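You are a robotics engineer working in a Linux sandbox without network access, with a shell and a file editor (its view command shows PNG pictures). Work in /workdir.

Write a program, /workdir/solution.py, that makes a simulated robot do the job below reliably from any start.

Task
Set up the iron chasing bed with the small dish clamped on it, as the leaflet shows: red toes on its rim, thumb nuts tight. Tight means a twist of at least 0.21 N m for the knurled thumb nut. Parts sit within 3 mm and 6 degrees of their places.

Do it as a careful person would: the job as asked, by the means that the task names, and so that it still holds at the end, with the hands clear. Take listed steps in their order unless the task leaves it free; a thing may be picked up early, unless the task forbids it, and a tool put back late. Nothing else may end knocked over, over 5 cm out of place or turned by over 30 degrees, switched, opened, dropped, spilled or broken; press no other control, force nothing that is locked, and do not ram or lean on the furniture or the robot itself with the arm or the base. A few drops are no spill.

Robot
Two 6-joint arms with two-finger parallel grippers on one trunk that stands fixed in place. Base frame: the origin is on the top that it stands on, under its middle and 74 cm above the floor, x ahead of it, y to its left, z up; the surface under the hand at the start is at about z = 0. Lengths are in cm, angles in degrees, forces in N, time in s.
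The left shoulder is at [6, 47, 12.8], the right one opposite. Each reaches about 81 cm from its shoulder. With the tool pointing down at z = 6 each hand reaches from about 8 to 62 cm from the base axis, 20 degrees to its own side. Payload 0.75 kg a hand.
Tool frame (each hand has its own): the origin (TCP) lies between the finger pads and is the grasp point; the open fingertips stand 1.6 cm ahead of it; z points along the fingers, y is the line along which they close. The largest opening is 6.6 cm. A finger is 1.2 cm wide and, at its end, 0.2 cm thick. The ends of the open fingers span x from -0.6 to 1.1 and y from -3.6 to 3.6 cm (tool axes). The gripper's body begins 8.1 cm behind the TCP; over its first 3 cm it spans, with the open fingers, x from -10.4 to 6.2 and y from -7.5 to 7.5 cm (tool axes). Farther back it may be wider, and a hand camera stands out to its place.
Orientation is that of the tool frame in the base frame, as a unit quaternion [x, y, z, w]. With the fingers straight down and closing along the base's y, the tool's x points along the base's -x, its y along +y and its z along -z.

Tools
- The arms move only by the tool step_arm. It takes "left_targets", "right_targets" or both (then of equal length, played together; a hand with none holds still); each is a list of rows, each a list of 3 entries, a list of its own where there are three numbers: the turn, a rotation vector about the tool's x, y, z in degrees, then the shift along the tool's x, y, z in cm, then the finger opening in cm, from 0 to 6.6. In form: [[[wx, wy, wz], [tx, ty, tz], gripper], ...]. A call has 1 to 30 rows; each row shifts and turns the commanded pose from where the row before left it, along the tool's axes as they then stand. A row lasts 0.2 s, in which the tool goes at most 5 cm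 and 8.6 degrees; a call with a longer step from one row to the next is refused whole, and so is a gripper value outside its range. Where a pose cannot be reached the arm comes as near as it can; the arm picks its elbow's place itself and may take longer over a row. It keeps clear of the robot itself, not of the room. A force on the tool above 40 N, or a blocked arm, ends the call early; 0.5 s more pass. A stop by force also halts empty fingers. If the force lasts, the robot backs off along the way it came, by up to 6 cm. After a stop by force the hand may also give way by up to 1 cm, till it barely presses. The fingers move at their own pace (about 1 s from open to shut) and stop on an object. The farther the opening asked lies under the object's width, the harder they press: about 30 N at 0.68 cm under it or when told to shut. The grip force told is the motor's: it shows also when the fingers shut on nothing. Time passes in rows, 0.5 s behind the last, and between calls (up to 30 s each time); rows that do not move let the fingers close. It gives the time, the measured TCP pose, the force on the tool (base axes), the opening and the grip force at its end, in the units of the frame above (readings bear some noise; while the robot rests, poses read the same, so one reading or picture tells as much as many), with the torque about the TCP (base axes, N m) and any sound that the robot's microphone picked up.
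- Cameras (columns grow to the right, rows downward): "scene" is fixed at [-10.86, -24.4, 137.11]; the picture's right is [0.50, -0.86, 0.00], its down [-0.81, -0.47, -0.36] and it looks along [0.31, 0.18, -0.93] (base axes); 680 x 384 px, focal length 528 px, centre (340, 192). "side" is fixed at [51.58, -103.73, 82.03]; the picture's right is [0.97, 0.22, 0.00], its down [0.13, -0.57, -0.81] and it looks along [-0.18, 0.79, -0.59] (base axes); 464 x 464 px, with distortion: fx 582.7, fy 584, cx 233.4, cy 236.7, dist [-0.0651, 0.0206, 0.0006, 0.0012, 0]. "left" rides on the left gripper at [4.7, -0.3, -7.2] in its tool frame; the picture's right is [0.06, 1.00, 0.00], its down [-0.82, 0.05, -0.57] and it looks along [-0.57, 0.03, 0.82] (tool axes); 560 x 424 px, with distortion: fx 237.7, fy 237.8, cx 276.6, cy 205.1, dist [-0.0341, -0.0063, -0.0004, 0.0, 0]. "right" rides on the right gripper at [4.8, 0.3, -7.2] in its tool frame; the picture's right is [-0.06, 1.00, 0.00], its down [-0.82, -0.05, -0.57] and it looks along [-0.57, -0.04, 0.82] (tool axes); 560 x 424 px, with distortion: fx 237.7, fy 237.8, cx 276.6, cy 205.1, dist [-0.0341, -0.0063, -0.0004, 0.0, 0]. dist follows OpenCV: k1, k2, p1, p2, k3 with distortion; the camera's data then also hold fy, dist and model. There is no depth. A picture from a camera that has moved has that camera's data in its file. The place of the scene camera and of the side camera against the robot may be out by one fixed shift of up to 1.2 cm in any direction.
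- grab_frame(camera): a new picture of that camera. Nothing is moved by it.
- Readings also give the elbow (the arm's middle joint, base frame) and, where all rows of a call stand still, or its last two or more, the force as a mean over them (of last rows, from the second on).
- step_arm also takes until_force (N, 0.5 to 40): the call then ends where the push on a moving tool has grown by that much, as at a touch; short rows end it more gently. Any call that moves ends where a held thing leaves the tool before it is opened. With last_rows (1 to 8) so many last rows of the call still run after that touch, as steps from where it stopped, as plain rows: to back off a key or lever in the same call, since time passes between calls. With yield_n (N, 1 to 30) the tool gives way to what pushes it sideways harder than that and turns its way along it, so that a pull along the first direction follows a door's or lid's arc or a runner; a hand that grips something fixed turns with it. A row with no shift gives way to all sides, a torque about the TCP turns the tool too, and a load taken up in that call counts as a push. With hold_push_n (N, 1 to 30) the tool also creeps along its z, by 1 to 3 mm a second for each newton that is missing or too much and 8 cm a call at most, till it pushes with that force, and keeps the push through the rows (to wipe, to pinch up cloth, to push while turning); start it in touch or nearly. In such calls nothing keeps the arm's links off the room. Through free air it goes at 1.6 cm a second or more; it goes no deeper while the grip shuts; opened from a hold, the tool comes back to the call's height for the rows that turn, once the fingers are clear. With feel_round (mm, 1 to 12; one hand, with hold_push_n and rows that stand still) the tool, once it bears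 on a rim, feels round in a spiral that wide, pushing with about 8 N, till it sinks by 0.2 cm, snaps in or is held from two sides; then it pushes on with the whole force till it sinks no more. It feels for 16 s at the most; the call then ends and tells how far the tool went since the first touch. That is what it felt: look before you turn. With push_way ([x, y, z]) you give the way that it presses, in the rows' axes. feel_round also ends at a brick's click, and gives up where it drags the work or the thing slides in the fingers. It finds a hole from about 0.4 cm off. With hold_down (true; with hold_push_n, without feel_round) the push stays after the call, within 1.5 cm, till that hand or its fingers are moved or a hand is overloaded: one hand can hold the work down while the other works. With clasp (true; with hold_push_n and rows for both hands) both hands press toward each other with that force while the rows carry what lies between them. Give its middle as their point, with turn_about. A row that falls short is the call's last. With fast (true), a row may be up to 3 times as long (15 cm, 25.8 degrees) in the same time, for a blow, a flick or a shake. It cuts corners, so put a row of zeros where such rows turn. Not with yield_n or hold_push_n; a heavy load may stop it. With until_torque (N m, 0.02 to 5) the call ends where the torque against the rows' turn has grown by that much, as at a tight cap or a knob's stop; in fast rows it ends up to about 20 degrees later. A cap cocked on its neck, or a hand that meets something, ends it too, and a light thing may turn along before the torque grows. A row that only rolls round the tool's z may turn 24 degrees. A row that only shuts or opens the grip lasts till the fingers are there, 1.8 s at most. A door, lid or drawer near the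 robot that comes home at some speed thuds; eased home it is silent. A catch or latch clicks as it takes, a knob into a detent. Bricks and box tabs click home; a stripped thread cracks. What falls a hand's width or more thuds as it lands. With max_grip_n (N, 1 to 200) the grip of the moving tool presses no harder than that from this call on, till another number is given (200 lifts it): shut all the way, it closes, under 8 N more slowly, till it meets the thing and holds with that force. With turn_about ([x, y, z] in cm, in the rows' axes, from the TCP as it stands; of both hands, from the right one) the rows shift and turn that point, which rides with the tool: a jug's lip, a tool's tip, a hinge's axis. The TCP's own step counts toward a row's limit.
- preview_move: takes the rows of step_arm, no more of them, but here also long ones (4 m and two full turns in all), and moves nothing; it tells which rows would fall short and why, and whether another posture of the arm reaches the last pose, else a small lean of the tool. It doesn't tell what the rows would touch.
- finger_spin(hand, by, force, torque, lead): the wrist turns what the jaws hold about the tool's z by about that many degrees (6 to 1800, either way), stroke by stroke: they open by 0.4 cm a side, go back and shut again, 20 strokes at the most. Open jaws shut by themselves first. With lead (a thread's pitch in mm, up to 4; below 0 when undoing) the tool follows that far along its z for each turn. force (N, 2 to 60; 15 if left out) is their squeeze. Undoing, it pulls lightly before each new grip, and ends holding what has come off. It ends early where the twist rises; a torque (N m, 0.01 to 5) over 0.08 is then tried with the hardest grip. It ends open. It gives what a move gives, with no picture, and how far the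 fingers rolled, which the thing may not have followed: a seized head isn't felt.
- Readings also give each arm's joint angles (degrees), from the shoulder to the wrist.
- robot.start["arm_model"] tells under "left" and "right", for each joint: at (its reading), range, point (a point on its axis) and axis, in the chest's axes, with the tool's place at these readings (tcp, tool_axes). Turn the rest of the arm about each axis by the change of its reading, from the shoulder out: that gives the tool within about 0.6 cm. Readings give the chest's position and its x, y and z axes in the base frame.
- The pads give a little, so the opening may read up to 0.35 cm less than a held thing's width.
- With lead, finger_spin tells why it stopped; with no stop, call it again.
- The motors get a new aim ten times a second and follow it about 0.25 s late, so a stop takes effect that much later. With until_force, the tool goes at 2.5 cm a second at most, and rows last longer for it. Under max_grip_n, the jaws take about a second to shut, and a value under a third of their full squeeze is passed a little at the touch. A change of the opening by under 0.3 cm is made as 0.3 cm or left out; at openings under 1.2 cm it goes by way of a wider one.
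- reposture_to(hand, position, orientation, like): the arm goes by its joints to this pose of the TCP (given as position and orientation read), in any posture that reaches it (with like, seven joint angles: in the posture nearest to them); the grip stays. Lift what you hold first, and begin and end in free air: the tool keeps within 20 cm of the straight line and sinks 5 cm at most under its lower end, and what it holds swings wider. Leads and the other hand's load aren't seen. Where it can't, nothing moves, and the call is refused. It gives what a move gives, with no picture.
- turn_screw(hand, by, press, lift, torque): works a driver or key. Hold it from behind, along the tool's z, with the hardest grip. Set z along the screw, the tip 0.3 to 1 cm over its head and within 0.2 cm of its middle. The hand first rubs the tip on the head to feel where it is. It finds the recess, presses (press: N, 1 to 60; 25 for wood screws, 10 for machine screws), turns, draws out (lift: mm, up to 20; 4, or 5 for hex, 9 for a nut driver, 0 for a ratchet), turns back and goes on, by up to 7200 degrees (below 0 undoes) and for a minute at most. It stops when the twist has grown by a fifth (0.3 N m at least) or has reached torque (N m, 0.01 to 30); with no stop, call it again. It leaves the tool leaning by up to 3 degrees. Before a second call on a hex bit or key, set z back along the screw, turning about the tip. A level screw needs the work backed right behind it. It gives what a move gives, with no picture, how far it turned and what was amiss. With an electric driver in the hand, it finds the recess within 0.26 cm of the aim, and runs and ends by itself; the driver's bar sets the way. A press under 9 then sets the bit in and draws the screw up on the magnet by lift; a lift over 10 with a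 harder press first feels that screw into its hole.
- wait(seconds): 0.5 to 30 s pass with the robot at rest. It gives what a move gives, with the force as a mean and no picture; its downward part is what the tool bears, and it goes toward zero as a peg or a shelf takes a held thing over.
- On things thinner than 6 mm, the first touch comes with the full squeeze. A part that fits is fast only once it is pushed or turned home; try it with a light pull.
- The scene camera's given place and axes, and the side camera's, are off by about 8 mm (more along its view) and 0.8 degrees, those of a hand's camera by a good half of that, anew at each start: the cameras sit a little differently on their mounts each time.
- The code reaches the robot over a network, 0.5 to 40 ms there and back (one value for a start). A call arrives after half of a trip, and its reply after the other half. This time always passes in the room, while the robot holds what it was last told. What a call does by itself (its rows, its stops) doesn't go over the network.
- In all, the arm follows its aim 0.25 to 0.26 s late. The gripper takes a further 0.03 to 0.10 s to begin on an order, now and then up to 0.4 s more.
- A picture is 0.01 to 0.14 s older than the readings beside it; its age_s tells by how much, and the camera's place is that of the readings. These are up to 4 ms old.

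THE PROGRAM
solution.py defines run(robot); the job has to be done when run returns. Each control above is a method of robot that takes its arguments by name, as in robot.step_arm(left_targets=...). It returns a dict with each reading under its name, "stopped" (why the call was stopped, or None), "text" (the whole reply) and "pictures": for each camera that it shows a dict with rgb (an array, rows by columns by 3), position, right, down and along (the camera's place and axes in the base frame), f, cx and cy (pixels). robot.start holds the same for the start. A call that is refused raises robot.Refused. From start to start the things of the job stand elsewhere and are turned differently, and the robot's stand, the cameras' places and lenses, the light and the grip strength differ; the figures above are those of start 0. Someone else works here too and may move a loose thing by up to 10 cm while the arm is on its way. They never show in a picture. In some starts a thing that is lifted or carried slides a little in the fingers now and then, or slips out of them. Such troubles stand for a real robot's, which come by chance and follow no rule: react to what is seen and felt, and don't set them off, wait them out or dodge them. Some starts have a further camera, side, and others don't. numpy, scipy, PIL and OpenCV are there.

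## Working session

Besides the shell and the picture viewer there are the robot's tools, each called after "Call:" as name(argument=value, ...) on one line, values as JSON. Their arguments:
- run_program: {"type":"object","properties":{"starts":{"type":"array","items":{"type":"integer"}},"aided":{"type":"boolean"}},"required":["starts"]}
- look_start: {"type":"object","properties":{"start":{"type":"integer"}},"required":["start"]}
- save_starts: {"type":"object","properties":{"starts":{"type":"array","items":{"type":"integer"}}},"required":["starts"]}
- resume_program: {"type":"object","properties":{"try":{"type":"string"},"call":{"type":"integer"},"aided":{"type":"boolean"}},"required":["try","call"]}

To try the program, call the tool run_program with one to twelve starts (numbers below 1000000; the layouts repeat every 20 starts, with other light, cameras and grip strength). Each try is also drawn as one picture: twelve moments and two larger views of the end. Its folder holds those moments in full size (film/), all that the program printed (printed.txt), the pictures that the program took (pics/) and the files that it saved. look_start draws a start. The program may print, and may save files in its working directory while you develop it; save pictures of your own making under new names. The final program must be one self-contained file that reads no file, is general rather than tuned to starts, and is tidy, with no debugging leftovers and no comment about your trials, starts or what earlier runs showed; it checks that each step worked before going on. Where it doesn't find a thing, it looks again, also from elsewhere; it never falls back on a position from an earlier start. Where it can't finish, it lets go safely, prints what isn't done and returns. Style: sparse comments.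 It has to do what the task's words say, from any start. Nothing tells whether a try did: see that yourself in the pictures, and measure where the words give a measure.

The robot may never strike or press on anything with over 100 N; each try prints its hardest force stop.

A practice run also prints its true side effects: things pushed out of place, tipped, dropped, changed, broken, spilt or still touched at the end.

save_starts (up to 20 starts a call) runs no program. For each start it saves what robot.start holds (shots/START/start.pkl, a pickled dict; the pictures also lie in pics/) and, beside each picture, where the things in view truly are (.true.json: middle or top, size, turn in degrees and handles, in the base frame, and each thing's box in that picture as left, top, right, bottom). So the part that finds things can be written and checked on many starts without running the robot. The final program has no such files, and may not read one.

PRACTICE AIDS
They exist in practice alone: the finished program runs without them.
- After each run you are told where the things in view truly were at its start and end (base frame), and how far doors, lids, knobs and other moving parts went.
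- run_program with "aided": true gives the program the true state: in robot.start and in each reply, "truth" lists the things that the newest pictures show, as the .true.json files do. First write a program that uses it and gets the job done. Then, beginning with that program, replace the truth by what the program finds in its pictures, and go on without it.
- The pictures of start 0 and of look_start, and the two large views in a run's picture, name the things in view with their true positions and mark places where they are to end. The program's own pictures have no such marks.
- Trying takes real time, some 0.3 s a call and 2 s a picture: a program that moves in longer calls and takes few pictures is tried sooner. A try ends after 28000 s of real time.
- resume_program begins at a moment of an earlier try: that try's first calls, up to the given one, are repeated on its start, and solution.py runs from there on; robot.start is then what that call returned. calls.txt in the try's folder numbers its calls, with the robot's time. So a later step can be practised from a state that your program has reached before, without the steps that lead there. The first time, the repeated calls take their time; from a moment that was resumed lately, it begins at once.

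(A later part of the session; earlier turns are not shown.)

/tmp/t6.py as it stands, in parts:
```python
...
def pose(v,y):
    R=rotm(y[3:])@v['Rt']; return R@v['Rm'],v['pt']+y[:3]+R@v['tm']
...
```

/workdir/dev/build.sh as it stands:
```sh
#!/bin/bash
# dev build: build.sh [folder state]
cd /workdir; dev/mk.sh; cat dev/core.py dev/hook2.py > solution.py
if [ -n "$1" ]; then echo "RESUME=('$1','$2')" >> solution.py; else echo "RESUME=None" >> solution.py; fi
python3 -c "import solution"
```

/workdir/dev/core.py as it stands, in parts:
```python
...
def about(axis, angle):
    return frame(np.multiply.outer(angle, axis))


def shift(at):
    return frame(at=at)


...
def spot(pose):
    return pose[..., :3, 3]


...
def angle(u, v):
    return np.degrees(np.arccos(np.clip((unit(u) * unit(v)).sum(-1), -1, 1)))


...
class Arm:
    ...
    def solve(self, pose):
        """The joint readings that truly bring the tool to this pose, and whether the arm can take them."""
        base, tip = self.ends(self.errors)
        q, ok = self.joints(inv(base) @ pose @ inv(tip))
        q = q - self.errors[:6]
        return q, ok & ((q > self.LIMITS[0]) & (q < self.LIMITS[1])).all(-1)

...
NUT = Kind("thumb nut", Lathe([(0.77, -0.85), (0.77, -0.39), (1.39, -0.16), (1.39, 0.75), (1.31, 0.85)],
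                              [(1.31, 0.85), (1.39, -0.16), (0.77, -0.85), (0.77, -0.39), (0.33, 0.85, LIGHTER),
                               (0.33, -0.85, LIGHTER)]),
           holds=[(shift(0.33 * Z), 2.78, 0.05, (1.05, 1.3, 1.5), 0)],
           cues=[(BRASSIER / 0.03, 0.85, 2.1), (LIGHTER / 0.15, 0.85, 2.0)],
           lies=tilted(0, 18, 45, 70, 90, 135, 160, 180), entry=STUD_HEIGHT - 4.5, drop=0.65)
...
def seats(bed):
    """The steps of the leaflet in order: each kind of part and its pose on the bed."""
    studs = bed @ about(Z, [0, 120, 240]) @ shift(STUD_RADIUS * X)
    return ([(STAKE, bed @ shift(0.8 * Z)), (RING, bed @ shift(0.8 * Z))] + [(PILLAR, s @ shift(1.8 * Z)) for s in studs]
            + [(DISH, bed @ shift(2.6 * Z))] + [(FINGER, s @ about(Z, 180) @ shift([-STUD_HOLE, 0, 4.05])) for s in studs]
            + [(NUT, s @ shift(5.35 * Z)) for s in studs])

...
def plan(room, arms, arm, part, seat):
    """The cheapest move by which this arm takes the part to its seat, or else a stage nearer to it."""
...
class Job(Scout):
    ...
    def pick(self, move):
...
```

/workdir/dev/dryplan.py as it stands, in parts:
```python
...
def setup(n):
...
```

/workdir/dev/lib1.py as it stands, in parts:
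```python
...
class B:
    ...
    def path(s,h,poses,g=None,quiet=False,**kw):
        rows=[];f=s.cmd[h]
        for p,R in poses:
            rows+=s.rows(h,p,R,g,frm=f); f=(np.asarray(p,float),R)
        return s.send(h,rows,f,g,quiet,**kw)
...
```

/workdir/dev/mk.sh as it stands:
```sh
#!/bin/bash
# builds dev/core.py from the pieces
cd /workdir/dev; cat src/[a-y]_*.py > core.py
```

View /workdir/runs/012_start206/film.png

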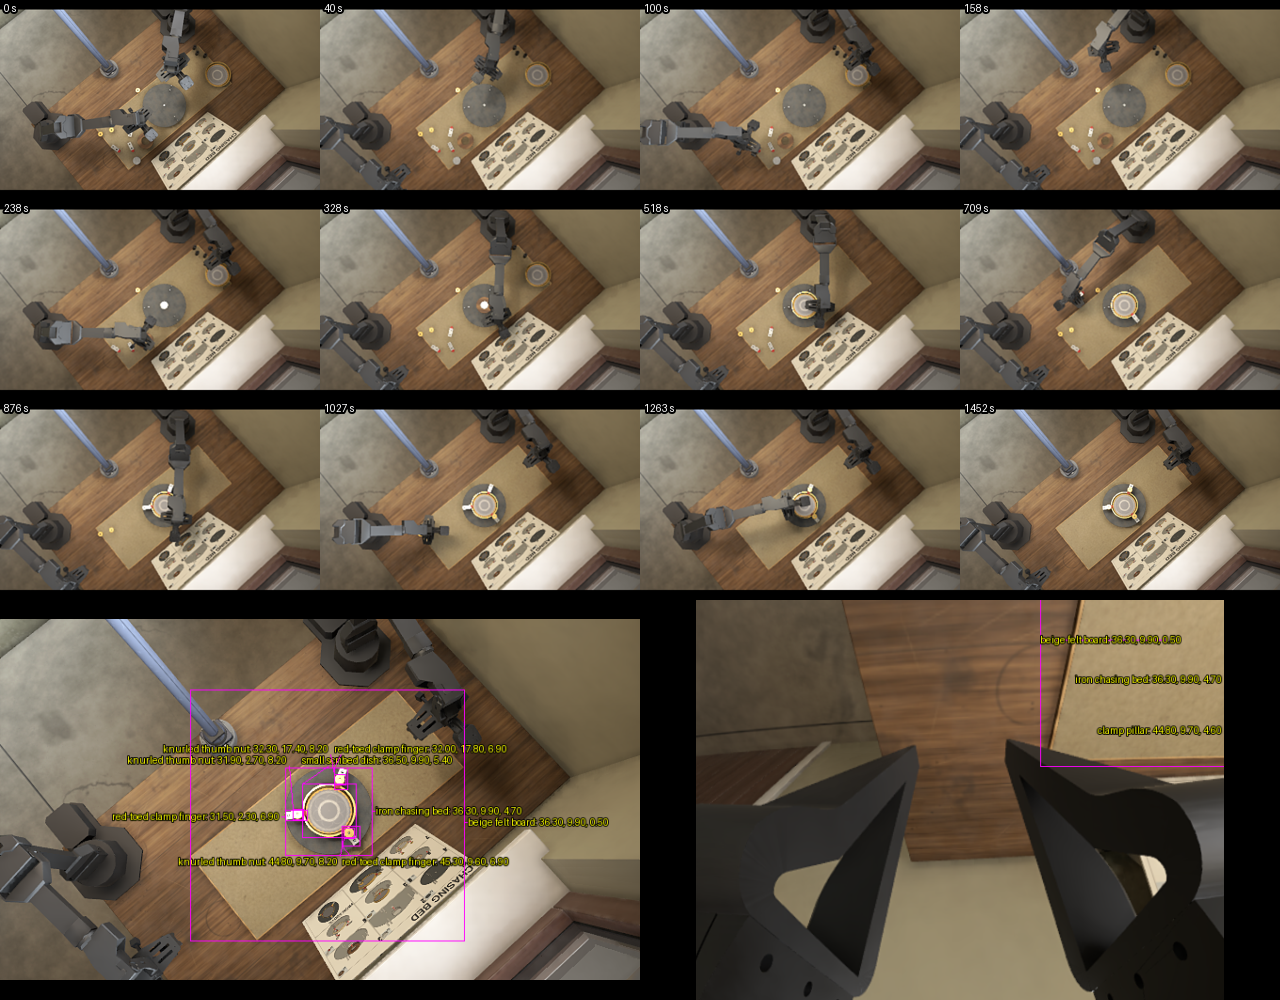

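```bash
cd /workdir; ls runs/012_start206 runs/012_start200; head -30 runs/012_start206/calls.txt | cut -c1-250; grep -n -i "left the tool\|out of reach\|thud" runs/012_start206/calls.txt | cut -c1-300
```

```text
runs/012_start200:
calls.txt
film
film.png
pics
printed.txt
solution.py

runs/012_start206:
calls.txt
film
film.png
pics
printed.txt
solution.py
1 3.8 s step_arm
2 6.1 s step_arm
3 6.1 s grab_frame
4 8.6 s step_arm
5 8.6 s grab_frame
6 10.9 s step_arm
7 11.0 s grab_frame
8 14.5 s step_arm
9 14.6 s grab_frame
10 20.1 s step_arm
11 20.2 s grab_frame
12 23.7 s step_arm
13 23.8 s grab_frame
14 26.1 s step_arm
15 26.1 s grab_frame
16 28.1 s step_arm
17 28.1 s grab_frame
18 32.9 s step_arm
19 32.9 s grab_frame
20 39.5 s step_arm
21 44.0 s step_arm
22 44.1 s grab_frame
23 48.2 s step_arm
24 48.3 s grab_frame
25 54.9 s step_arm
26 58.9 s step_arm
27 58.9 s grab_frame
28 61.2 s step_arm
29 61.3 s grab_frame
30 65.6 s step_arm
```

```bash
cd /workdir; dev/build.sh; cat > /tmp/t1.py <<'E'
import sys; sys.path.insert(0,'/workdir/dev')
from dryplan import *
job=setup(2); room=job.room
part=[p for p in room.parts if p.kind is NUT and angle(p.pose[:3,2],Z)>60][0]
print(part.pose)
for s in (1,-1):
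  part.pose=part.pose@about(X,180.)
  seat=seats(room.bed)[-1][1]
  m=plan(room,job.arms,job.right,part,seat)
  if not m: print(None); continue
  for back in (0,3.5):
    T=part.pose@m.pick@shift(-back*Z); q=job.right.solve(T)[0]; print(m.cost,q,T[:3].round(2),sep='\n')
    a=job.right; print('shoulder',a.shoulder,a.upper,a.fore,a.hand,'wrist',spot(T)-a.hand*T[:3,2])
E
OMP_NUM_THREADS=1 python3 /tmp/t1.py
```

```text
[[  0.   -1.    0.   18.1]
 [  0.    0.    1.  -36.9]
 [ -1.    0.    0.    1.3]
 [  0.    0.    0.    1. ]]
28.54778781220437
[ -9.7  12.8 139.6  36.   67.4  65.5]
[[  0.3   0.9  -0.4  18.7]
 [  0.8  -0.    0.6 -38.2]
 [  0.5  -0.5  -0.7   2.3]]
shoulder [  6.  -47.   12.8] 30.584849190407986 30.001643288326722 19.972022932091782 wrist [ 26.4 -50.5  16. ]
28.54778781220437
[-14.5   9.7 135.1  31.1  75.1  67.7]
[[  0.3   0.9  -0.4  20. ]
 [  0.8  -0.    0.6 -40.4]
 [  0.5  -0.5  -0.7   4.7]]
shoulder [  6.  -47.   12.8] 30.584849190407986 30.001643288326722 19.972022932091782 wrist [ 27.7 -52.6  18.4]
22.38492617363623
[ 64.1  21.9 123.8 -17.8  77.1 165.9]
[[  0.    1.   -0.   18.1]
 [  0.7  -0.   -0.7 -35.7]
 [ -0.7   0.   -0.7   2.2]]
shoulder [  6.  -47.   12.8] 30.584849190407986 30.001643288326722 19.972022932091782 wrist [ 18.4 -21.6  16.4]
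22.38492617363623
[ 66.   20.6 118.1 -16.1  84.1 165. ]
[[  0.    1.   -0.   18.2]
 [  0.7  -0.   -0.7 -33.2]
 [ -0.7   0.   -0.7   4.7]]
shoulder [  6.  -47.   12.8] 30.584849190407986 30.001643288326722 19.972022932091782 wrist [ 18.4 -19.1  18.9]
```

Call:
run_program(starts=[206,200], aided=true)

```text
start 206: the program ran to its end; ended at 1773 s after 833 calls; force stops 0; side effects: none; picture: runs/013_start206/film.png
truly, at the start (base frame, cm): iron chasing bed middle [36.3, 10.0, 4.7], turned -91.0 degrees; round steel stake middle [49.3, -21.4, 1.8], turned 128.0 degrees; wooden backing ring middle [44.3, -10.7, 1.8], turned -91.0 degrees; small scribed dish middle [43.0, 44.6, 2.0], turned 112.0 degrees; clamp pillar middle [30.1, 46.3, 2.8], turned -42.0 degrees; red-toed clamp finger middle [35.1, -13.6, 1.5], turned -53.0 degrees; clamp pillar middle [22.6, 45.0, 2.8], turned 5.0 degrees; red-toed clamp finger middle [37.0, -26.0, 1.5], turned -165.0 degrees; clamp pillar middle [26.0, 43.9, 2.8], turned -92.0 degrees; red-toed clamp finger middle [41.8, -19.1, 1.5], turned 166.0 degrees; knurled thumb nut middle [20.0, 4.3, 1.0], turned 68.0 degrees; knurled thumb nut middle [25.2, -27.2, 1.9], turned -179.0 degrees; knurled thumb nut middle [27.4, -21.1, 1.9], turned -91.0 degrees; beige felt board middle [36.3, 10.0, 0.5], turned -91.0 degrees; leaflet middle [64.5, 5.1, 13.3], turned -90.0 degrees
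truly, at the end (base frame, cm): iron chasing bed middle [36.2, 10.0, 4.7], turned -91.0 degrees; round steel stake middle [36.2, 10.0, 3.6], turned -170.0 degrees; wooden backing ring middle [36.2, 9.9, 3.6], turned 49.0 degrees; small scribed dish middle [36.4, 10.0, 5.4], turned 123.0 degrees; clamp pillar middle [32.2, 17.4, 4.6], turned -83.0 degrees; red-toed clamp finger middle [45.2, 9.8, 6.9], turned -1.0 degrees; clamp pillar middle [31.8, 2.8, 4.6], turned -84.0 degrees; red-toed clamp finger middle [31.5, 2.5, 6.9], turned -122.0 degrees; clamp pillar middle [44.7, 9.8, 4.6], turned -104.0 degrees; red-toed clamp finger middle [31.9, 17.9, 6.9], turned 119.0 degrees; knurled thumb nut middle [44.7, 9.8, 8.2], turned 4.0 degrees; knurled thumb nut middle [31.8, 2.8, 8.2], turned 127.0 degrees; knurled thumb nut middle [32.2, 17.5, 8.2], turned -9.0 degrees; beige felt board middle [36.3, 10.0, 0.5], turned -91.0 degrees
7 slide miss [-0.02 -0.01  0.32] z 10.87
  670 refit sh 0.53 d [-0.04  0.08  0.02]
  670 misplacement 1 off [ 0.01 -0.01  0.1 ] turn 1.6 sh 0.67 seat-T[ 0.03 -0.05  0.  ] tilt 0/0
  672 refit sh 0.54 d [-0.05  0.05  0.01]
   # 709 stopped in row 8 (left hand): the torque grew by the amount asked; the commanded pose is now the measured one
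  709 roll stopped at q6 -64
  725 twist True [0.14, -0.04, 0.27] q6 -44
  728 refit sh 0.55 d [-0.02  0.14 -0.02]
  728 misplacement 1 off [ 0.03 -0.03  0.07] turn 1.8 sh 0.62 seat-T[ 0.03 -0.05 -0.05] tilt 0/0
== 11 call 728 cpu 97
  732 lie_of thumb nut [39.43 23.8   1.98] sh 0.58 T[-0.16  0.09  0.08] tilt 179/180
  732 choose thumb nut left cost 30.9 final False open 4.4 tilt 45->45 from [39.43 23.8   1.98] to [45.   33.    2.39] q [ -39.   37.   93.   43.   67. -129.]
  734 refit sh 0.56 d [ 0.05 -0.02  0.07]
  738 pick held 2.71 F 22.0
  740 in_hand sh 0.46 d [ 0.08 -0.02 -0.34] [ 0.2 -2.3 -0.2] op 2.71 T[-0.18 -0.1   0.27] tilt 88/89
  748 lie_of thumb nut [44.78 33.35  2.38] sh 0.37 T[-0.07  0.12  0.08] tilt 88/90
  748 choose thumb nut left cost 17.3 final False open 4.4 tilt 43->45 from [44.78 33.35  2.38] to [37.5  34.5   1.85] q [-23.  49.  72.  -0. 102.   2.]
  750 refit sh 0.49 d [-0.11 -0.06  0.04]
  755 pick held 2.53 F 21.9
  757 in_hand sh 0.68 d [0.07 0.   0.05] [-0.1 -0.5 -0.1] op 2.53 T[-0.29  0.11  0.03] tilt 1/2
  765 lie_of thumb nut [37.66 34.56  1.96] sh 0.53 T[-0.19  0.16  0.06] tilt 5/0
  765 choose thumb nut left cost 0.0 final True open 4.4 tilt 0->0 from [37.66 34.56  1.96] to [31.74  3.38  8.8 ] q [-58.  43.  55.  -5.  79.  -1.]
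  767 refit sh 0.51 d [ 0.05 -0.09 -0.09]
  771 pick held 2.6 F 21.7
  773 in_hand sh 0.55 d [-0.02 -0.01  0.02] [ 0.2  1.  -0. ] op 2.53 T[ 0.1   0.02 -0.08] tilt 2/1
  773 refit sh 0.52 d [-0.05  0.04  0.01]
  774 slide miss [ 0.01 -0.09 -0.52] z 10.68
  775 slide miss [ 0.05 -0.03 -0.02] z 11.17
  777 slide miss [-0.01 -0.03  0.28] z 10.28
  780 refit sh 0.55 d [-0.07  0.07 -0.03]
  780 misplacement 1 off [ 0.03 -0.08  0.04] turn 1.2 sh 0.53 seat-T[0.07 0.   0.  ] tilt 0/0
  782 refit sh 0.62 d [-0.06  0.01  0.02]
   # 820 stopped in row 4 (left hand): the torque grew by the amount asked; the commanded pose is now the measured one
  820 roll stopped at q6 -123
  829 twist True [-0.16, -0.04, 0.36] q6 -114
  832 refit sh 0.51 d [-0.06  0.06  0.  ]
  832 misplacement 1 off [0.01 0.01 0.07] turn 0.8 sh 0.61 seat-T[ 0.17  0.   -0.05] tilt 0/0
== end call 833 cpu 107

start 200: the program ran to its end; ended at 1524 s after 727 calls; force stops 0; side effects: none; picture: runs/013_start200/film.png
truly, at the start (base frame, cm): iron chasing bed middle [36.0, 2.5, 4.7], turned -90.0 degrees; round steel stake middle [36.2, -28.8, 1.8], turned -45.0 degrees; wooden backing ring middle [44.5, -18.0, 1.8], turned -90.0 degrees; small scribed dish middle [40.9, 30.8, 2.0], turned -119.0 degrees; clamp pillar middle [18.1, 16.9, 1.8], turned -146.0 degrees; red-toed clamp finger middle [47.6, -29.9, 1.5], turned 161.0 degrees; clamp pillar middle [17.4, -3.4, 0.9], turned 91.0 degrees; red-toed clamp finger middle [43.5, -35.3, 1.5], turned 160.0 degrees; clamp pillar middle [24.3, 31.1, 2.8], turned 25.0 degrees; red-toed clamp finger middle [33.3, -21.4, 1.5], turned 165.0 degrees; knurled thumb nut middle [25.6, -19.1, 1.9], turned 165.0 degrees; knurled thumb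 nut middle [19.6, -33.5, 0.9], turned 129.0 degrees; knurled thumb nut middle [26.4, -24.4, 1.9], turned 82.0 degrees; beige felt board middle [36.0, 2.5, 0.5], turned -90.0 degrees; leaflet middle [62.8, 4.0, 13.3], turned -92.0 degrees
truly, at the end (base frame, cm): iron chasing bed middle [36.0, 2.5, 4.7], turned -90.0 degrees; round steel stake middle [36.0, 2.5, 3.6], turned -18.0 degrees; wooden backing ring middle [36.0, 2.6, 3.6], turned -64.0 degrees; small scribed dish middle [35.9, 2.6, 5.4], turned -152.0 degrees; clamp pillar middle [31.8, 9.7, 4.6], turned -127.0 degrees; red-toed clamp finger middle [31.5, 10.2, 6.9], turned 120.0 degrees; clamp pillar middle [44.5, 2.4, 4.6], turned 108.0 degrees; red-toed clamp finger middle [31.5, -5.2, 6.9], turned -120.0 degrees; clamp pillar middle [31.7, -4.9, 4.6], turned 23.0 degrees; red-toed clamp finger middle [44.9, 2.5, 6.9], turned -2.0 degrees; knurled thumb nut middle [44.4, 2.5, 8.2], turned -154.0 degrees; knurled thumb nut middle [31.8, -4.8, 8.2], turned 158.0 degrees; knurled thumb nut middle [31.8, 9.8, 8.2], turned 41.0 degrees
0.01] [ 0.3  0.1 -0. ] op 2.64 T[ 0.01  0.08 -0.03] tilt 1/1
  576 lie_of thumb nut [16.69 -4.66  0.89] sh 0.58 T[ 0.07 -0.1  -0.01] tilt 5/0
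  576 choose thumb nut left cost 0.1 final True open 4.4 tilt 3->3 from [16.69 -4.66  0.89] to [31.69 10.13  8.8 ] q [-55.  34.  71.  -2.  76.   2.]
  578 refit sh 0.56 d [ 0.03 -0.03 -0.05]
  586 pick held 2.69 F 32.9
  588 in_hand sh 0.67 d [0.1  0.01 0.06] [0.1 4.8 0. ] op 2.69 T[ 0.06  0.02 -0.05] tilt 4/4
  588 refit sh 0.53 d [-0.02  0.08  0.01]
  589 slide miss [-0.52  0.56 -0.38] z 10.65
  590 slide miss [-0.07  0.08  0.49] z 11.52
  591 slide miss [-0.12  0.18 -0.17] z 10.86
  592 slide miss [ 0.03 -0.02 -0.09] z 10.94
  593 slide miss [-0.16  0.31  0.2 ] z 10.03
  596 refit sh 0.40 d [-0.02  0.04  0.03]
  596 misplacement 1 off [ 0.01 -0.02 -0.03] turn 0.8 sh 0.56 seat-T[ 0.   -0.03 -0.  ] tilt 0/0
  598 refit sh 0.65 d [ 0.01  0.02 -0.02]
   # 639 stopped in row 7 (left hand): the torque grew by the amount asked; the commanded pose is now the measured one
  639 roll stopped at q6 -79
  645 twist True [-0.15, -0.18, 0.38] q6 -74
  648 refit sh 0.52 d [-0.01  0.05 -0.03]
  648 misplacement 1 off [0.02 0.03 0.12] turn 0.8 sh 0.66 seat-T[ 0.   -0.03 -0.05] tilt 0/0
== 11 call 648 cpu 78
  653 lie_of thumb nut [ 19.78 -33.24   0.86] sh 0.69 T[-0.07  0.   -0.04] tilt 4/0
  653 choose thumb nut right cost 0.2 final True open 4.4 tilt 6->6 from [ 19.78 -33.24   0.86] to [31.81 -4.42  8.8 ] q [59. 47. 50. -1. 90.  0.]
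  655 refit sh 0.77 d [ 0.02  0.05 -0.05]
  660 pick held 2.52 F 33.2
  662 in_hand sh 0.73 d [-0.05 -0.02 -0.06] [ 0.   1.3 -0. ] op 2.52 T[-0.01 -0.08 -0.02] tilt 2/3
  662 refit sh 0.65 d [-0.06 -0.04 -0.  ]
  663 slide miss [ 0.   -0.01 -0.88] z 10.00
  664 slide miss [ 0.15 -0.13 -0.31] z 10.57
  665 slide miss [ 0.09 -0.11 -0.28] z 10.60
  666 slide miss [ 0.2  -0.1   0.03] z 10.92
  669 slide miss [ 0.18 -0.02 -0.11] z 10.78
  672 slide miss [0.07 0.04 0.31] z 10.00
  675 refit sh 0.49 d [-0.06 -0.    0.02]
  675 misplacement 1 off [ 0.01  0.   -0.02] turn 1.0 sh 0.69 seat-T[-0.    0.03 -0.  ] tilt 0/0
  677 refit sh 0.71 d [-0.06 -0.03  0.  ]
   # 716 stopped in row 3 (right hand): the torque grew by the amount asked; the commanded pose is now the measured one
  716 roll stopped at q6 -122
  722 twist True [-0.21, 0.18, 0.39] q6 -118
  725 refit sh 0.60 d [-0.04 -0.04 -0.  ]
  725 misplacement 1 off [-0.06 -0.02  0.1 ] turn 1.1 sh 0.68 seat-T[-0.    0.03 -0.05] tilt 0/0
== end call 727 cpu 80
```

```bash
cd /workdir; grep -v "slide miss" runs/013_start206/printed.txt | cut -c1-250
```

```text
  24 fit_mount 0.90
  24 calibrate left 0.53 [-0.63  0.41  0.01  4.3   1.4   3.07] [36.08 10.63  2.8 ]
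  44 fit_mount 0.91
  44 calibrate right 0.63 [ 0.16 -0.14  0.03  1.29 -0.95 -1.88] [36.08 10.63  2.8 ]
  69 take_stock missing [] cpu 15
== 0 call 69 cpu 15
  74 lie_of stake [ 49.34 -20.62   1.83] sh 0.75 T[0.18 0.14 0.03] tilt 1/0
  74 choose stake right cost 3.2 final True open 6.0 tilt 23->23 from [ 49.34 -20.62   1.83] to [36.04 10.59  3.6 ] q [ 59.  66.  28.  11.  68. -31.]
  76 refit sh 0.64 d [ 0.07  0.06 -0.07]
  82 pick held 4.3 F 22.1
  84 in_hand sh 0.48 d [-0.09  0.01  0.18] [-0.3 -0.   0.1] op 4.3 T[ 0.01  0.22 -0.09] tilt 1/2
  84 refit sh 0.62 d [-0.02  0.04  0.01]
  98 refit sh 0.59 d [-0.04  0.03 -0.02]
  98 misplacement 1 off [-0.    0.02  0.02] turn 0.3 sh 0.59 seat-T[-0.   0.1  0. ] tilt 0/0
== 1 call 98 cpu 17
  102 lie_of ring [44.18 -9.96  1.79] sh 0.59 T[ 0.07  0.12 -0.01] tilt 1/0
  102 choose ring right cost 5.5 final True open 3.8 tilt 15->15 from [44.18 -9.96  1.79] to [36.04 10.59  4.5 ] q [  63.   66.   23.  -10.   79. -144.]
  104 refit sh 0.63 d [ 0.   -0.04 -0.01]
  109 pick held 2.19 F 21.3
  112 in_hand sh 0.66 d [0.04 0.04 0.12] [-0.5  0.3  0.3] op 2.16 T[0.03 0.19 0.  ] tilt 1/0
  112 refit sh 0.60 d [ 0.01 -0.02 -0.01]
  120 refit sh 0.59 d [ 0.   -0.03 -0.02]
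  120 misplacement 1 off [-0.06 -0.09 -0.1 ] turn 1.1 sh 0.59 seat-T[-0.   0.2  0. ] tilt 0/0
== 2 call 120 cpu 18
  126 lie_of pillar [25.41 44.47  2.95] sh 0.64 T[-0.2   0.02  0.15] tilt 1/0
  126 choose pillar left cost 0.1 final True open 3.6 tilt 0->0 from [25.41 44.47  2.95] to [44.44 10.48  4.6 ] q [-42.  51.  50.  -5.  77. -30.]
  128 refit sh 0.62 d [-0.   -0.02 -0.03]
  132 pick held 1.93 F 22.0
  134 in_hand sh 0.60 d [-0.01 -0.01  0.03] [ 0.1 -0.4 -0. ] op 1.93 T[-0.05  0.05  0.08] tilt 1/1
  134 refit sh 0.57 d [ 0.08  0.01 -0.02]
  151 refit sh 0.56 d [ 0.09  0.01 -0.  ]
  151 misplacement 1 off [ 0.05 -0.07  0.06] turn 0.6 sh 0.42 seat-T[-0.1   0.15  0.  ] tilt 0/0
== 3 call 151 cpu 21
  155 lie_of pillar [29.41 46.86  2.98] sh 0.66 T[-0.29 -0.01  0.18] tilt 0/0
  155 choose pillar left cost 0.0 final True open 3.6 tilt 0->0 from [29.41 46.86  2.98] to [31.94 17.92  4.6 ] q [-47.  25.  94.  -5.  59.  -5.]
  157 refit sh 0.63 d [ 0.04  0.02 -0.06]
  161 pick held 1.91 F 22.0
  163 in_hand sh 0.59 d [-0.06 -0.    0.07] [ 0.1  0.3 -0. ] op 1.91 T[-0.1   0.08  0.  ] tilt 1/1
  163 refit sh 0.55 d [-0.    0.07 -0.02]
  174 refit sh 0.56 d [-0.01  0.05 -0.  ]
  174 misplacement 1 off [ 0.04 -0.12 -0.03] turn 0.1 sh 0.36 seat-T[-0.07  0.05  0.  ] tilt 0/0
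  178 refit sh 0.53 d [-0.02  0.05  0.01]
  178 misplacement 2 off [-0.   -0.06  0.14] turn 0.8 sh 0.42 seat-T[-0.07  0.05  0.  ] tilt 0/0
== 4 call 178 cpu 25
  182 lie_of pillar [21.9  45.48  3.  ] sh 0.63 T[-0.31 -0.06  0.2 ] tilt 1/0
  182 choose pillar left cost 0.1 final True open 3.6 tilt 0->0 from [21.9  45.48  3.  ] to [31.74  3.38  4.6 ] q [-59.  46.  60.  -5.  73.  43.]
  184 refit sh 0.64 d [ 0.03  0.01 -0.11]
  188 pick held 1.79 F 21.7
  190 in_hand sh 0.60 d [-0.09  0.01  0.24] [0.  2.2 0.1] op 1.79 T[ 0.06 -0.   -0.26] tilt 3/1
  190 refit sh 0.56 d [-0.03 -0.03 -0.  ]
  206 refit sh 0.62 d [-0.05  0.03  0.01]
  206 misplacement 1 off [-0.01 -0.08  0.01] turn 0.9 sh 0.47 seat-T[0.07 0.1  0.  ] tilt 0/0
== 5 call 206 cpu 28
  210 lie_of dish [42.39 45.22  1.91] sh 0.57 T[-0.21  0.01 -0.09] tilt 1/0
  210 choose dish left cost 0.9 final True open 2.2 tilt 13->12 from [42.39 45.22  1.91] to [36.04 10.59  5.4 ] q [-36.  42.  66. -16.  75.   9.]
  212 refit sh 0.72 d [-0.1  -0.07 -0.05]
  217 pick held 0.44 F 21.8
  219 in_hand sh 0.54 d [ 0.38 -0.16 -0.93] [ 5.1 -1.6  0.5] op 0.41 T[-0.2  -0.06  1.31] tilt 5/5
  219 refit sh 0.31 d [0.   0.04 0.02]
  236 refit sh 0.57 d [ 0.01 -0.01  0.  ]
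  236 misplacement 3 off [0.24 0.03 0.01] turn 1.6 sh 0.54 seat-T[-0.3 -0.1  0. ] tilt 0/0
  256 refit sh 0.58 d [ 0.02 -0.01 -0.02]
  256 misplacement 3 off [ 0.09 -0.09  0.02] turn 1.6 sh 0.53 seat-T[-0.1  0.1  0. ] tilt 0/0
== 6 call 256 cpu 31
  260 lie_of clamp finger [ 35.03 -12.95   1.6 ] sh 0.59 T[0.11 0.06 0.1 ] tilt 3/0
  260 choose clamp finger left cost 5.3 final True open 3.6 tilt 21->23 from [ 35.03 -12.95   1.6 ] to [44.99 10.47  6.85] q [-49.  39.  69.  15.  55. 120.]
  262 refit sh 0.79 d [ 0.03 -0.11 -0.26]
  269 pick held 1.96 F 21.4
  271 in_hand sh 0.62 d [ 0.09 -0.01 -0.2 ] [0.1 1.9 0.1] op 1.96 T[0.12 0.16 0.02] tilt 2/2
  271 refit sh 0.35 d [0.07 0.03 0.11]
  282 refit sh 0.45 d [ 0.08 -0.01  0.01]
  282 misplacement 1 off [-0.05 -0.    0.07] turn 1.6 sh 0.68 seat-T[-0.05  0.14 -0.05] tilt 0/0
== 7 call 282 cpu 34
  288 lie_of clamp finger [ 41.83 -18.36   1.44] sh 0.77 T[ 0.18  0.13 -0.06] tilt 1/0
  288 choose clamp finger right cost 9.6 final False open 3.6 tilt 0->0 from [ 41.83 -18.36   1.44] to [15.   -4.5   0.45] q [ 78.  35.  87.  -2.  59. -10.]
  290 refit sh 0.78 d [ 0.06  0.01 -0.12]
  295 pick held 1.91 F 21.8
  297 in_hand sh 0.72 d [ 0.03 -0.01  0.  ] [ 0.1  0.6 -0.1] op 1.91 T[ 0.15  0.03 -0.08] tilt 1/1
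  306 lie_of clamp finger [15.11 -4.49  0.33] sh 0.39 T[-2.41  5.48 -0.17] tilt 1/0
  306 choose clamp finger left cost 2.9 final True open 3.6 tilt 6->6 from [15.11 -4.49  0.33] to [31.67 18.4   6.85] q [ -46.   16.  101.   -7.   55. -167.]
  308 refit sh 0.05 d [-0.02  0.03  0.  ]
the clamp finger has moved
  317 take_stock missing [] cpu 45
  321 lie_of clamp finger [ 17.62 -10.04   0.46] sh 0.64 T[ 0.1  -0.06 -0.04] tilt 1/0
  321 choose clamp finger left cost 4.7 final True open 3.6 tilt 23->23 from [ 17.62 -10.04   0.46] to [31.67 18.4   6.85] q [-49.  36.  74.  -0.  90.   7.]
  324 refit sh 0.83 d [ 0.04  0.01 -0.16]
  327 pick held 1.96 F 22.0
  330 in_hand sh 0.75 d [ 0.02 -0.    0.16] [ 0.   0.5 -0.1] op 1.96 T[-0.1   0.07 -0.1 ] tilt 1/0
  330 refit sh 0.40 d [-0.03  0.06  0.05]
  336 refit sh 0.55 d [-0.01  0.05 -0.01]
  336 misplacement 1 off [ 0.08 -0.    0.01] turn 0.9 sh 0.82 seat-T[-0.14  0.03 -0.05] tilt 0/0
== 8 call 336 cpu 48
  341 lie_of clamp finger [ 37.04 -25.36   1.43] sh 0.76 T[ 0.16  0.05 -0.07] tilt 1/0
  341 choose clamp finger right cost 0.5 final True open 3.6 tilt 0->0 from [ 37.04 -25.36   1.43] to [31.46  2.9   6.85] q [63. 57. 35. -2. 89.  6.]
  343 refit sh 0.77 d [ 0.06  0.04 -0.11]
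  347 pick held 1.91 F 21.6
  349 in_hand sh 0.73 d [-0.03 -0.01  0.01] [0.1 0.6 0.2] op 1.91 T[ 0.13  0.07 -0.01] tilt 1/1
  349 refit sh 0.61 d [-0.07  0.    0.01]
  358 refit sh 0.61 d [-0.07 -0.02 -0.01]
  358 misplacement 1 off [0.01 0.12 0.03] turn 1.2 sh 0.73 seat-T[ 0.09 -0.07 -0.05] tilt 0/0
== 9 call 358 cpu 50
  363 lie_of thumb nut [19.77  4.8   1.01] sh 0.64 T[ 0.02 -0.03  0.01] tilt 10/12
  363 choose thumb nut left cost 0.3 final True open 4.4 tilt 4->6 from [19.77  4.8   1.01] to [44.44 10.48  8.8 ] q [-43.  56.  34.  -4.  95.  -1.]
  365 refit sh 0.53 d [0.02 0.01 0.05]
  369 pick held 2.69 F 21.7
  371 in_hand sh 0.50 d [-0.07 -0.01  0.07] [-0.2 -2.5 -0.1] op 2.69 T[0.01 0.17 0.18] tilt 3/2
  371 refit sh 0.54 d [0.1  0.01 0.01]
  377 refit sh 0.54 d [ 0.17 -0.    0.02]
  377 misplacement 1 off [ 0.01 -0.09  0.11] turn 2.4 sh 0.52 seat-T[-0.    0.15  0.  ] tilt 0/0
  379 refit sh 0.50 d [ 0.09 -0.04  0.03]
   # 421 stopped in row 4 (left hand): the torque grew by the amount asked; the commanded pose is now the measured one
  421 roll stopped at q6 -120
  428 twist True [-0.16, -0.27, 0.35] q6 -114
  431 refit sh 0.54 d [0.08 0.01 0.03]
  431 misplacement 1 off [-0.01  0.02  0.14] turn 1.3 sh 0.51 seat-T[-0.    0.05 -0.05] tilt 0/0
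== 10 call 431 cpu 53
  436 lie_of thumb nut [ 27.41 -20.52   1.97] sh 0.77 T[0.15 0.03 0.07] tilt 1/0
  436 choose thumb nut right cost 8.7 final False open 4.4 tilt 0->0 from [ 27.41 -20.52   1.97] to [16.5  -4.5   0.85] q [76. 36. 85. -2. 60.  3.]
  438 refit sh 0.65 d [ 0.04  0.04 -0.16]
  442 pick held 2.71 F 22.0
  444 in_hand sh 0.61 d [-0.02  0.    0.01] [-0.1 -0.3 -0. ] op 2.71 T[ 0.11  0.03 -0.03] tilt 0/1
  453 lie_of thumb nut [16.64 -4.72  0.87] sh 0.60 T[ 0.25 -0.14 -0.03] tilt 10/0
  453 choose thumb nut left cost 0.1 final True open 4.4 tilt 4->6 from [16.64 -4.72  0.87] to [31.94 17.92  8.8 ] q [-48.  25.  85.  -3.  74.   9.]
  455 refit sh 0.50 d [ 0.05 -0.08 -0.19]
  464 pick held 2.69 F 21.6
  466 in_hand sh 0.63 d [ 0.29 -0.01 -0.04] [ 0.3 11.6  0. ] op 2.67 T[-0.07  0.09  0.  ] tilt 11/10
  466 refit sh 0.54 d [-0.05  0.08  0.02]
  480 refit sh 0.46 d [-0.03  0.05 -0.  ]
  480 misplacement 1 off [ 0.1   0.05 -0.22] turn 1.8 sh 0.15 seat-T[ 0.43 -1.25  0.4 ] tilt 0/61
  484 refit sh 0.47 d [-0.01  0.06  0.04]
  484 misplacement 2 off [ 0.01 -0.04 -0.08] turn 0.2 sh 0.21 seat-T[ 0.43 -1.25  0.4 ] tilt 0/61
the thumb nut does not sit right
  497 lie_of thumb nut [42.93  8.49  6.08] sh 0.37 T[-1.5  -1.94 -2.12] tilt 94/0
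  497 take_stock missing [] cpu 64
  501 lie_of thumb nut [44.46 10.46  8.32] sh 0.59 T[0.02 0.03 0.12] tilt 1/0
  501 choose thumb nut left cost 0.0 final True open 4.4 tilt 0->0 from [44.46 10.46  8.32] to [31.94 17.92  8.8 ] q [-47.  21.  90.  -5.  67.  -5.]
  503 refit sh 0.41 d [-0.    0.04  0.11]
   # 508 stopped in row 6 (left hand): the held thing left the tool; the commanded pose is now the measured one
the left arm was stopped: stopped in row 6 (left hand): the held thing left the tool; the commanded pose is now the measured one
  522 lie_of thumb nut [39.57 16.15  5.86] sh 0.36 T[-4.87  5.73 -2.34] tilt 85/0
  526 lie_of thumb nut [37.17 17.09  5.83] sh 0.37 T[ 5.67 -2.09 -2.57] tilt 76/61
  526 take_stock missing [] cpu 70
  530 lie_of thumb nut [38.49 16.78  5.33] sh 0.35 T[ 6.98 -2.39 -3.07] tilt 82/61
the thumb nut is no longer where it was
  544 lie_of thumb nut [44.48 10.47  8.35] sh 0.56 T[0.04 0.04 0.15] tilt 0/0
  544 take_stock missing [('thumb nut', 1)] cpu 75
  581 lie_of thumb nut [32.4  17.53  5.52] sh 0.35 T[ 0.89 -1.65 -2.88] tilt 92/61
  585 lie_of thumb nut [44.51 10.46  8.28] sh 0.54 T[0.08 0.04 0.08] tilt 2/0
  589 lie_of thumb nut [30.11 12.8   5.8 ] sh 0.27 T[-1.4  -6.37 -2.6 ] tilt 90/61
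  589 take_stock missing [('thumb nut', 1)] cpu 82
  594 lie_of thumb nut [ 25.26 -26.59   1.91] sh 0.77 T[0.18 0.06 0.01] tilt 0/0
  594 choose thumb nut right cost 8.8 final False open 4.4 tilt 0->0 from [ 25.26 -26.59   1.91] to [16.5  -4.5   0.85] q [76. 36. 85. -2. 60.  3.]
  596 refit sh 0.57 d [ 0.01  0.05 -0.09]
  600 pick held 2.69 F 22.0
  602 in_hand sh 0.62 d [-0.01 -0.01  0.04] [ 0.1  0.2 -0. ] op 2.69 T[ 0.11 -0.02 -0.05] tilt 1/1
  611 lie_of thumb nut [16.64 -4.65  0.85] sh 0.60 T[ 0.15 -0.17 -0.05] tilt 5/0
  611 choose thumb nut left cost 0.0 final True open 4.4 tilt 0->0 from [16.64 -4.65  0.85] to [31.94 17.92  8.8 ] q [-47.  21.  90.  -5.  67.  -5.]
  613 refit sh 0.44 d [-0.06  0.03 -0.06]
  619 pick held 2.67 F 21.8
  621 in_hand sh 0.67 d [0.12 0.   0.07] [-0.1  0.9  0. ] op 2.67 T[-0.01  0.06  0.05] tilt 0/1
  621 refit sh 0.49 d [-0.05  0.1   0.02]
  634 refit sh 0.52 d [-0.06  0.09 -0.02]
  634 misplacement 1 off [ 0.18 -0.17  0.11] turn 1.0 sh 0.13 seat-T[-1.36 -2.06  4.9 ] tilt 0/52
  638 refit sh 0.48 d [-0.05  0.11 -0.01]
  638 misplacement 2 off [ 0.16  0.06 -0.17] turn 2.6 sh 0.15 seat-T[-1.36 -2.06  4.9 ] tilt 0/52
the thumb nut does not sit right
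  647 take_stock missing [] cpu 93
  651 lie_of thumb nut [33.25 19.97  4.1 ] sh 0.62 T[-0.05 -0.01  0.2 ] tilt 54/52
  651 choose thumb nut left cost 7.9 final True open 4.4 tilt 44->10 from [33.25 19.97  4.1 ] to [31.94 17.92  8.8 ] q [-48.  28.  81.  -3.  80.   8.]
  653 refit sh 0.52 d [0.05 0.11 0.07]
  658 pick held 2.69 F 21.4
  660 in_hand sh 0.52 d [0.04 0.01 0.24] [-0.1  1.2  0.1] op 2.69 T[-0.05  0.08 -0.04] tilt 2/1
  660 refit sh 0.44 d [-0.03  0.13  0.03]
  670 refit sh 0.53 d [-0.04  0.08  0.02]
  670 misplacement 1 off [ 0.01 -0.01  0.1 ] turn 1.6 sh 0.67 seat-T[ 0.03 -0.05  0.  ] tilt 0/0
  672 refit sh 0.54 d [-0.05  0.05  0.01]
   # 709 stopped in row 8 (left hand): the torque grew by the amount asked; the commanded pose is now the measured one
  709 roll stopped at q6 -64
  725 twist True [0.14, -0.04, 0.27] q6 -44
  728 refit sh 0.55 d [-0.02  0.14 -0.02]
  728 misplacement 1 off [ 0.03 -0.03  0.07] turn 1.8 sh 0.62 seat-T[ 0.03 -0.05 -0.05] tilt 0/0
== 11 call 728 cpu 97
  732 lie_of thumb nut [39.43 23.8   1.98] sh 0.58 T[-0.16  0.09  0.08] tilt 179/180
  732 choose thumb nut left cost 30.9 final False open 4.4 tilt 45->45 from [39.43 23.8   1.98] to [45.   33.    2.39] q [ -39.   37.   93.   43.   67. -129.]
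  734 refit sh 0.56 d [ 0.05 -0.02  0.07]
  738 pick held 2.71 F 22.0
  740 in_hand sh 0.46 d [ 0.08 -0.02 -0.34] [ 0.2 -2.3 -0.2] op 2.71 T[-0.18 -0.1   0.27] tilt 88/89
  748 lie_of thumb nut [44.78 33.35  2.38] sh 0.37 T[-0.07  0.12  0.08] tilt 88/90
  748 choose thumb nut left cost 17.3 final False open 4.4 tilt 43->45 from [44.78 33.35  2.38] to [37.5  34.5   1.85] q [-23.  49.  72.  -0. 102.   2.]
  750 refit sh 0.49 d [-0.11 -0.06  0.04]
  755 pick held 2.53 F 21.9
  757 in_hand sh 0.68 d [0.07 0.   0.05] [-0.1 -0.5 -0.1] op 2.53 T[-0.29  0.11  0.03] tilt 1/2
  765 lie_of thumb nut [37.66 34.56  1.96] sh 0.53 T[-0.19  0.16  0.06] tilt 5/0
  765 choose thumb nut left cost 0.0 final True open 4.4 tilt 0->0 from [37.66 34.56  1.96] to [31.74  3.38  8.8 ] q [-58.  43.  55.  -5.  79.  -1.]
  767 refit sh 0.51 d [ 0.05 -0.09 -0.09]
  771 pick held 2.6 F 21.7
  773 in_hand sh 0.55 d [-0.02 -0.01  0.02] [ 0.2  1.  -0. ] op 2.53 T[ 0.1   0.02 -0.08] tilt 2/1
  773 refit sh 0.52 d [-0.05  0.04  0.01]
  780 refit sh 0.55 d [-0.07  0.07 -0.03]
  780 misplacement 1 off [ 0.03 -0.08  0.04] turn 1.2 sh 0.53 seat-T[0.07 0.   0.  ] tilt 0/0
  782 refit sh 0.62 d [-0.06  0.01  0.02]
   # 820 stopped in row 4 (left hand): the torque grew by the amount asked; the commanded pose is now the measured one
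  820 roll stopped at q6 -123
  829 twist True [-0.16, -0.04, 0.36] q6 -114
  832 refit sh 0.51 d [-0.06  0.06  0.  ]
  832 misplacement 1 off [0.01 0.01 0.07] turn 0.8 sh 0.61 seat-T[ 0.17  0.   -0.05] tilt 0/0
== end call 833 cpu 107
```

```bash
cd /workdir; sed -n '/== 8/,/== 10/p' runs/013_start200/printed.txt | cut -c1-220; grep -v "^  [0-9]" runs/013_start200/printed.txt | cut -c1-250
```

```text
== 8 call 395 cpu 56
  399 lie_of clamp finger [ 43.68 -34.87   1.43] sh 0.74 T[-0.08 -0.02 -0.07] tilt 2/0
  399 choose clamp finger right cost 0.6 final True open 3.6 tilt 0->0 from [ 43.68 -34.87   1.43] to [31.54 -4.9   6.85] q [59. 41. 64. -1. 76.  0.]
  401 refit sh 0.78 d [ 0.03 -0.02 -0.13]
  405 pick held 1.9 F 32.8
  407 in_hand sh 0.74 d [-0.02 -0.01 -0.01] [0.1 0.8 0.1] op 1.9 T[-0.08 -0.04 -0.04] tilt 1/1
  407 refit sh 0.63 d [-0.05 -0.04  0.03]
  408 slide miss [ 0.14  0.11 -0.22] z 10.53
  409 slide miss [ 0.05 -0.06  0.  ] z 10.75
  411 slide miss [ 0.09 -0.   -0.1 ] z 9.45
  412 slide miss [0.01 0.07 0.29] z 8.28
  415 refit sh 0.63 d [-0.05 -0.05 -0.02]
  415 misplacement 1 off [0.03 0.11 0.02] turn 0.4 sh 0.79 seat-T[ 0.03 -0.05 -0.05] tilt 0/0
== 9 call 415 cpu 58
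  419 lie_of thumb nut [ 25.66 -18.76   1.89] sh 0.76 T[-0.06  0.03 -0.01] tilt 1/0
  419 choose thumb nut right cost 8.6 final False open 4.4 tilt 0->0 from [ 25.66 -18.76   1.89] to [16.5  -4.5   0.85] q [76. 36. 85. -1. 60.  3.]
  421 refit sh 0.66 d [ 0.    0.01 -0.09]
  425 pick held 2.65 F 33.3
  427 in_hand sh 0.70 d [-0.07 -0.   -0.01] [-0.  -0.1 -0. ] op 2.64 T[-0.07  0.05 -0.06] tilt 0/1
  436 lie_of thumb nut [16.69 -4.58  0.88] sh 0.70 T[-0.03 -0.02 -0.02] tilt 2/0
  436 choose thumb nut left cost 0.2 final True open 4.4 tilt 6->6 from [16.69 -4.58  0.88] to [44.35  2.96  8.8 ] q [-49.  60.  27.  -2.  86.  -7.]
  438 refit sh 0.31 d [-0.    0.01 -0.03]
the thumb nut has moved
  448 take_stock missing [] cpu 67
  453 lie_of thumb nut [16.69 -4.58  0.91] sh 0.65 T[-0.03 -0.01  0.01] tilt 0/0
  453 choose thumb nut left cost 0.2 final True open 4.4 tilt 6->6 from [16.69 -4.58  0.91] to [44.35  2.96  8.8 ] q [-49.  60.  27.  -2.  86.  -7.]
  455 refit sh 0.43 d [ 0.04 -0.05 -0.09]
  461 pick held 2.67 F 33.0
  463 in_hand sh 0.68 d [ 0.05 -0.    0.07] [ 0.  -0.4 -0. ] op 2.67 T[0.06 0.04 0.01] tilt 1/0
  463 refit sh 0.55 d [0.11 0.04 0.01]
  464 slide miss [-0.06 -0.03 -0.66] z 10.67
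  465 slide miss [-0.08  0.   -0.55] z 10.78
  466 slide miss [0.01 0.04 0.09] z 11.42
  467 slide miss [-0.01  0.03  0.29] z 10.41
  470 refit sh 0.50 d [0.1  0.03 0.04]
  470 misplacement 1 off [ 0.09 -0.05  0.01] turn 1.7 sh 0.55 seat-T[ 0.  0. -0.] tilt 0/0
  472 refit sh 0.61 d [ 0.13 -0.01  0.02]
   # 544 stopped in row 11 (left hand): the torque grew by the amount asked; the commanded pose is now the measured one
  544 roll stopped at q6 33
  551 twist True [-0.08, 0.39, 0.37] q6 39
  554 refit sh 0.47 d [0.11 0.05 0.01]
  554 misplacement 1 off [-0.02 -0.11 -0.01] turn 1.0 sh 0.69 seat-T[ 0.    0.   -0.05] tilt 0/0
== 10 call 554 cpu 70
== 0 call 75 cpu 17
== 1 call 103 cpu 19
== 2 call 126 cpu 21
the pillar sits askew in the fingers
the pillar sits askew in the fingers
the pillar sits askew in the fingers
== 3 call 241 cpu 38
== 4 call 270 cpu 41
== 5 call 297 cpu 44
== 6 call 339 cpu 47
== 7 call 367 cpu 51
== 8 call 395 cpu 56
== 9 call 415 cpu 58
the thumb nut has moved
   # 544 stopped in row 11 (left hand): the torque grew by the amount asked; the commanded pose is now the measured one
== 10 call 554 cpu 70
   # 639 stopped in row 7 (left hand): the torque grew by the amount asked; the commanded pose is now the measured one
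== 11 call 648 cpu 78
   # 716 stopped in row 3 (right hand): the torque grew by the amount asked; the commanded pose is now the measured one
== end call 727 cpu 80
```

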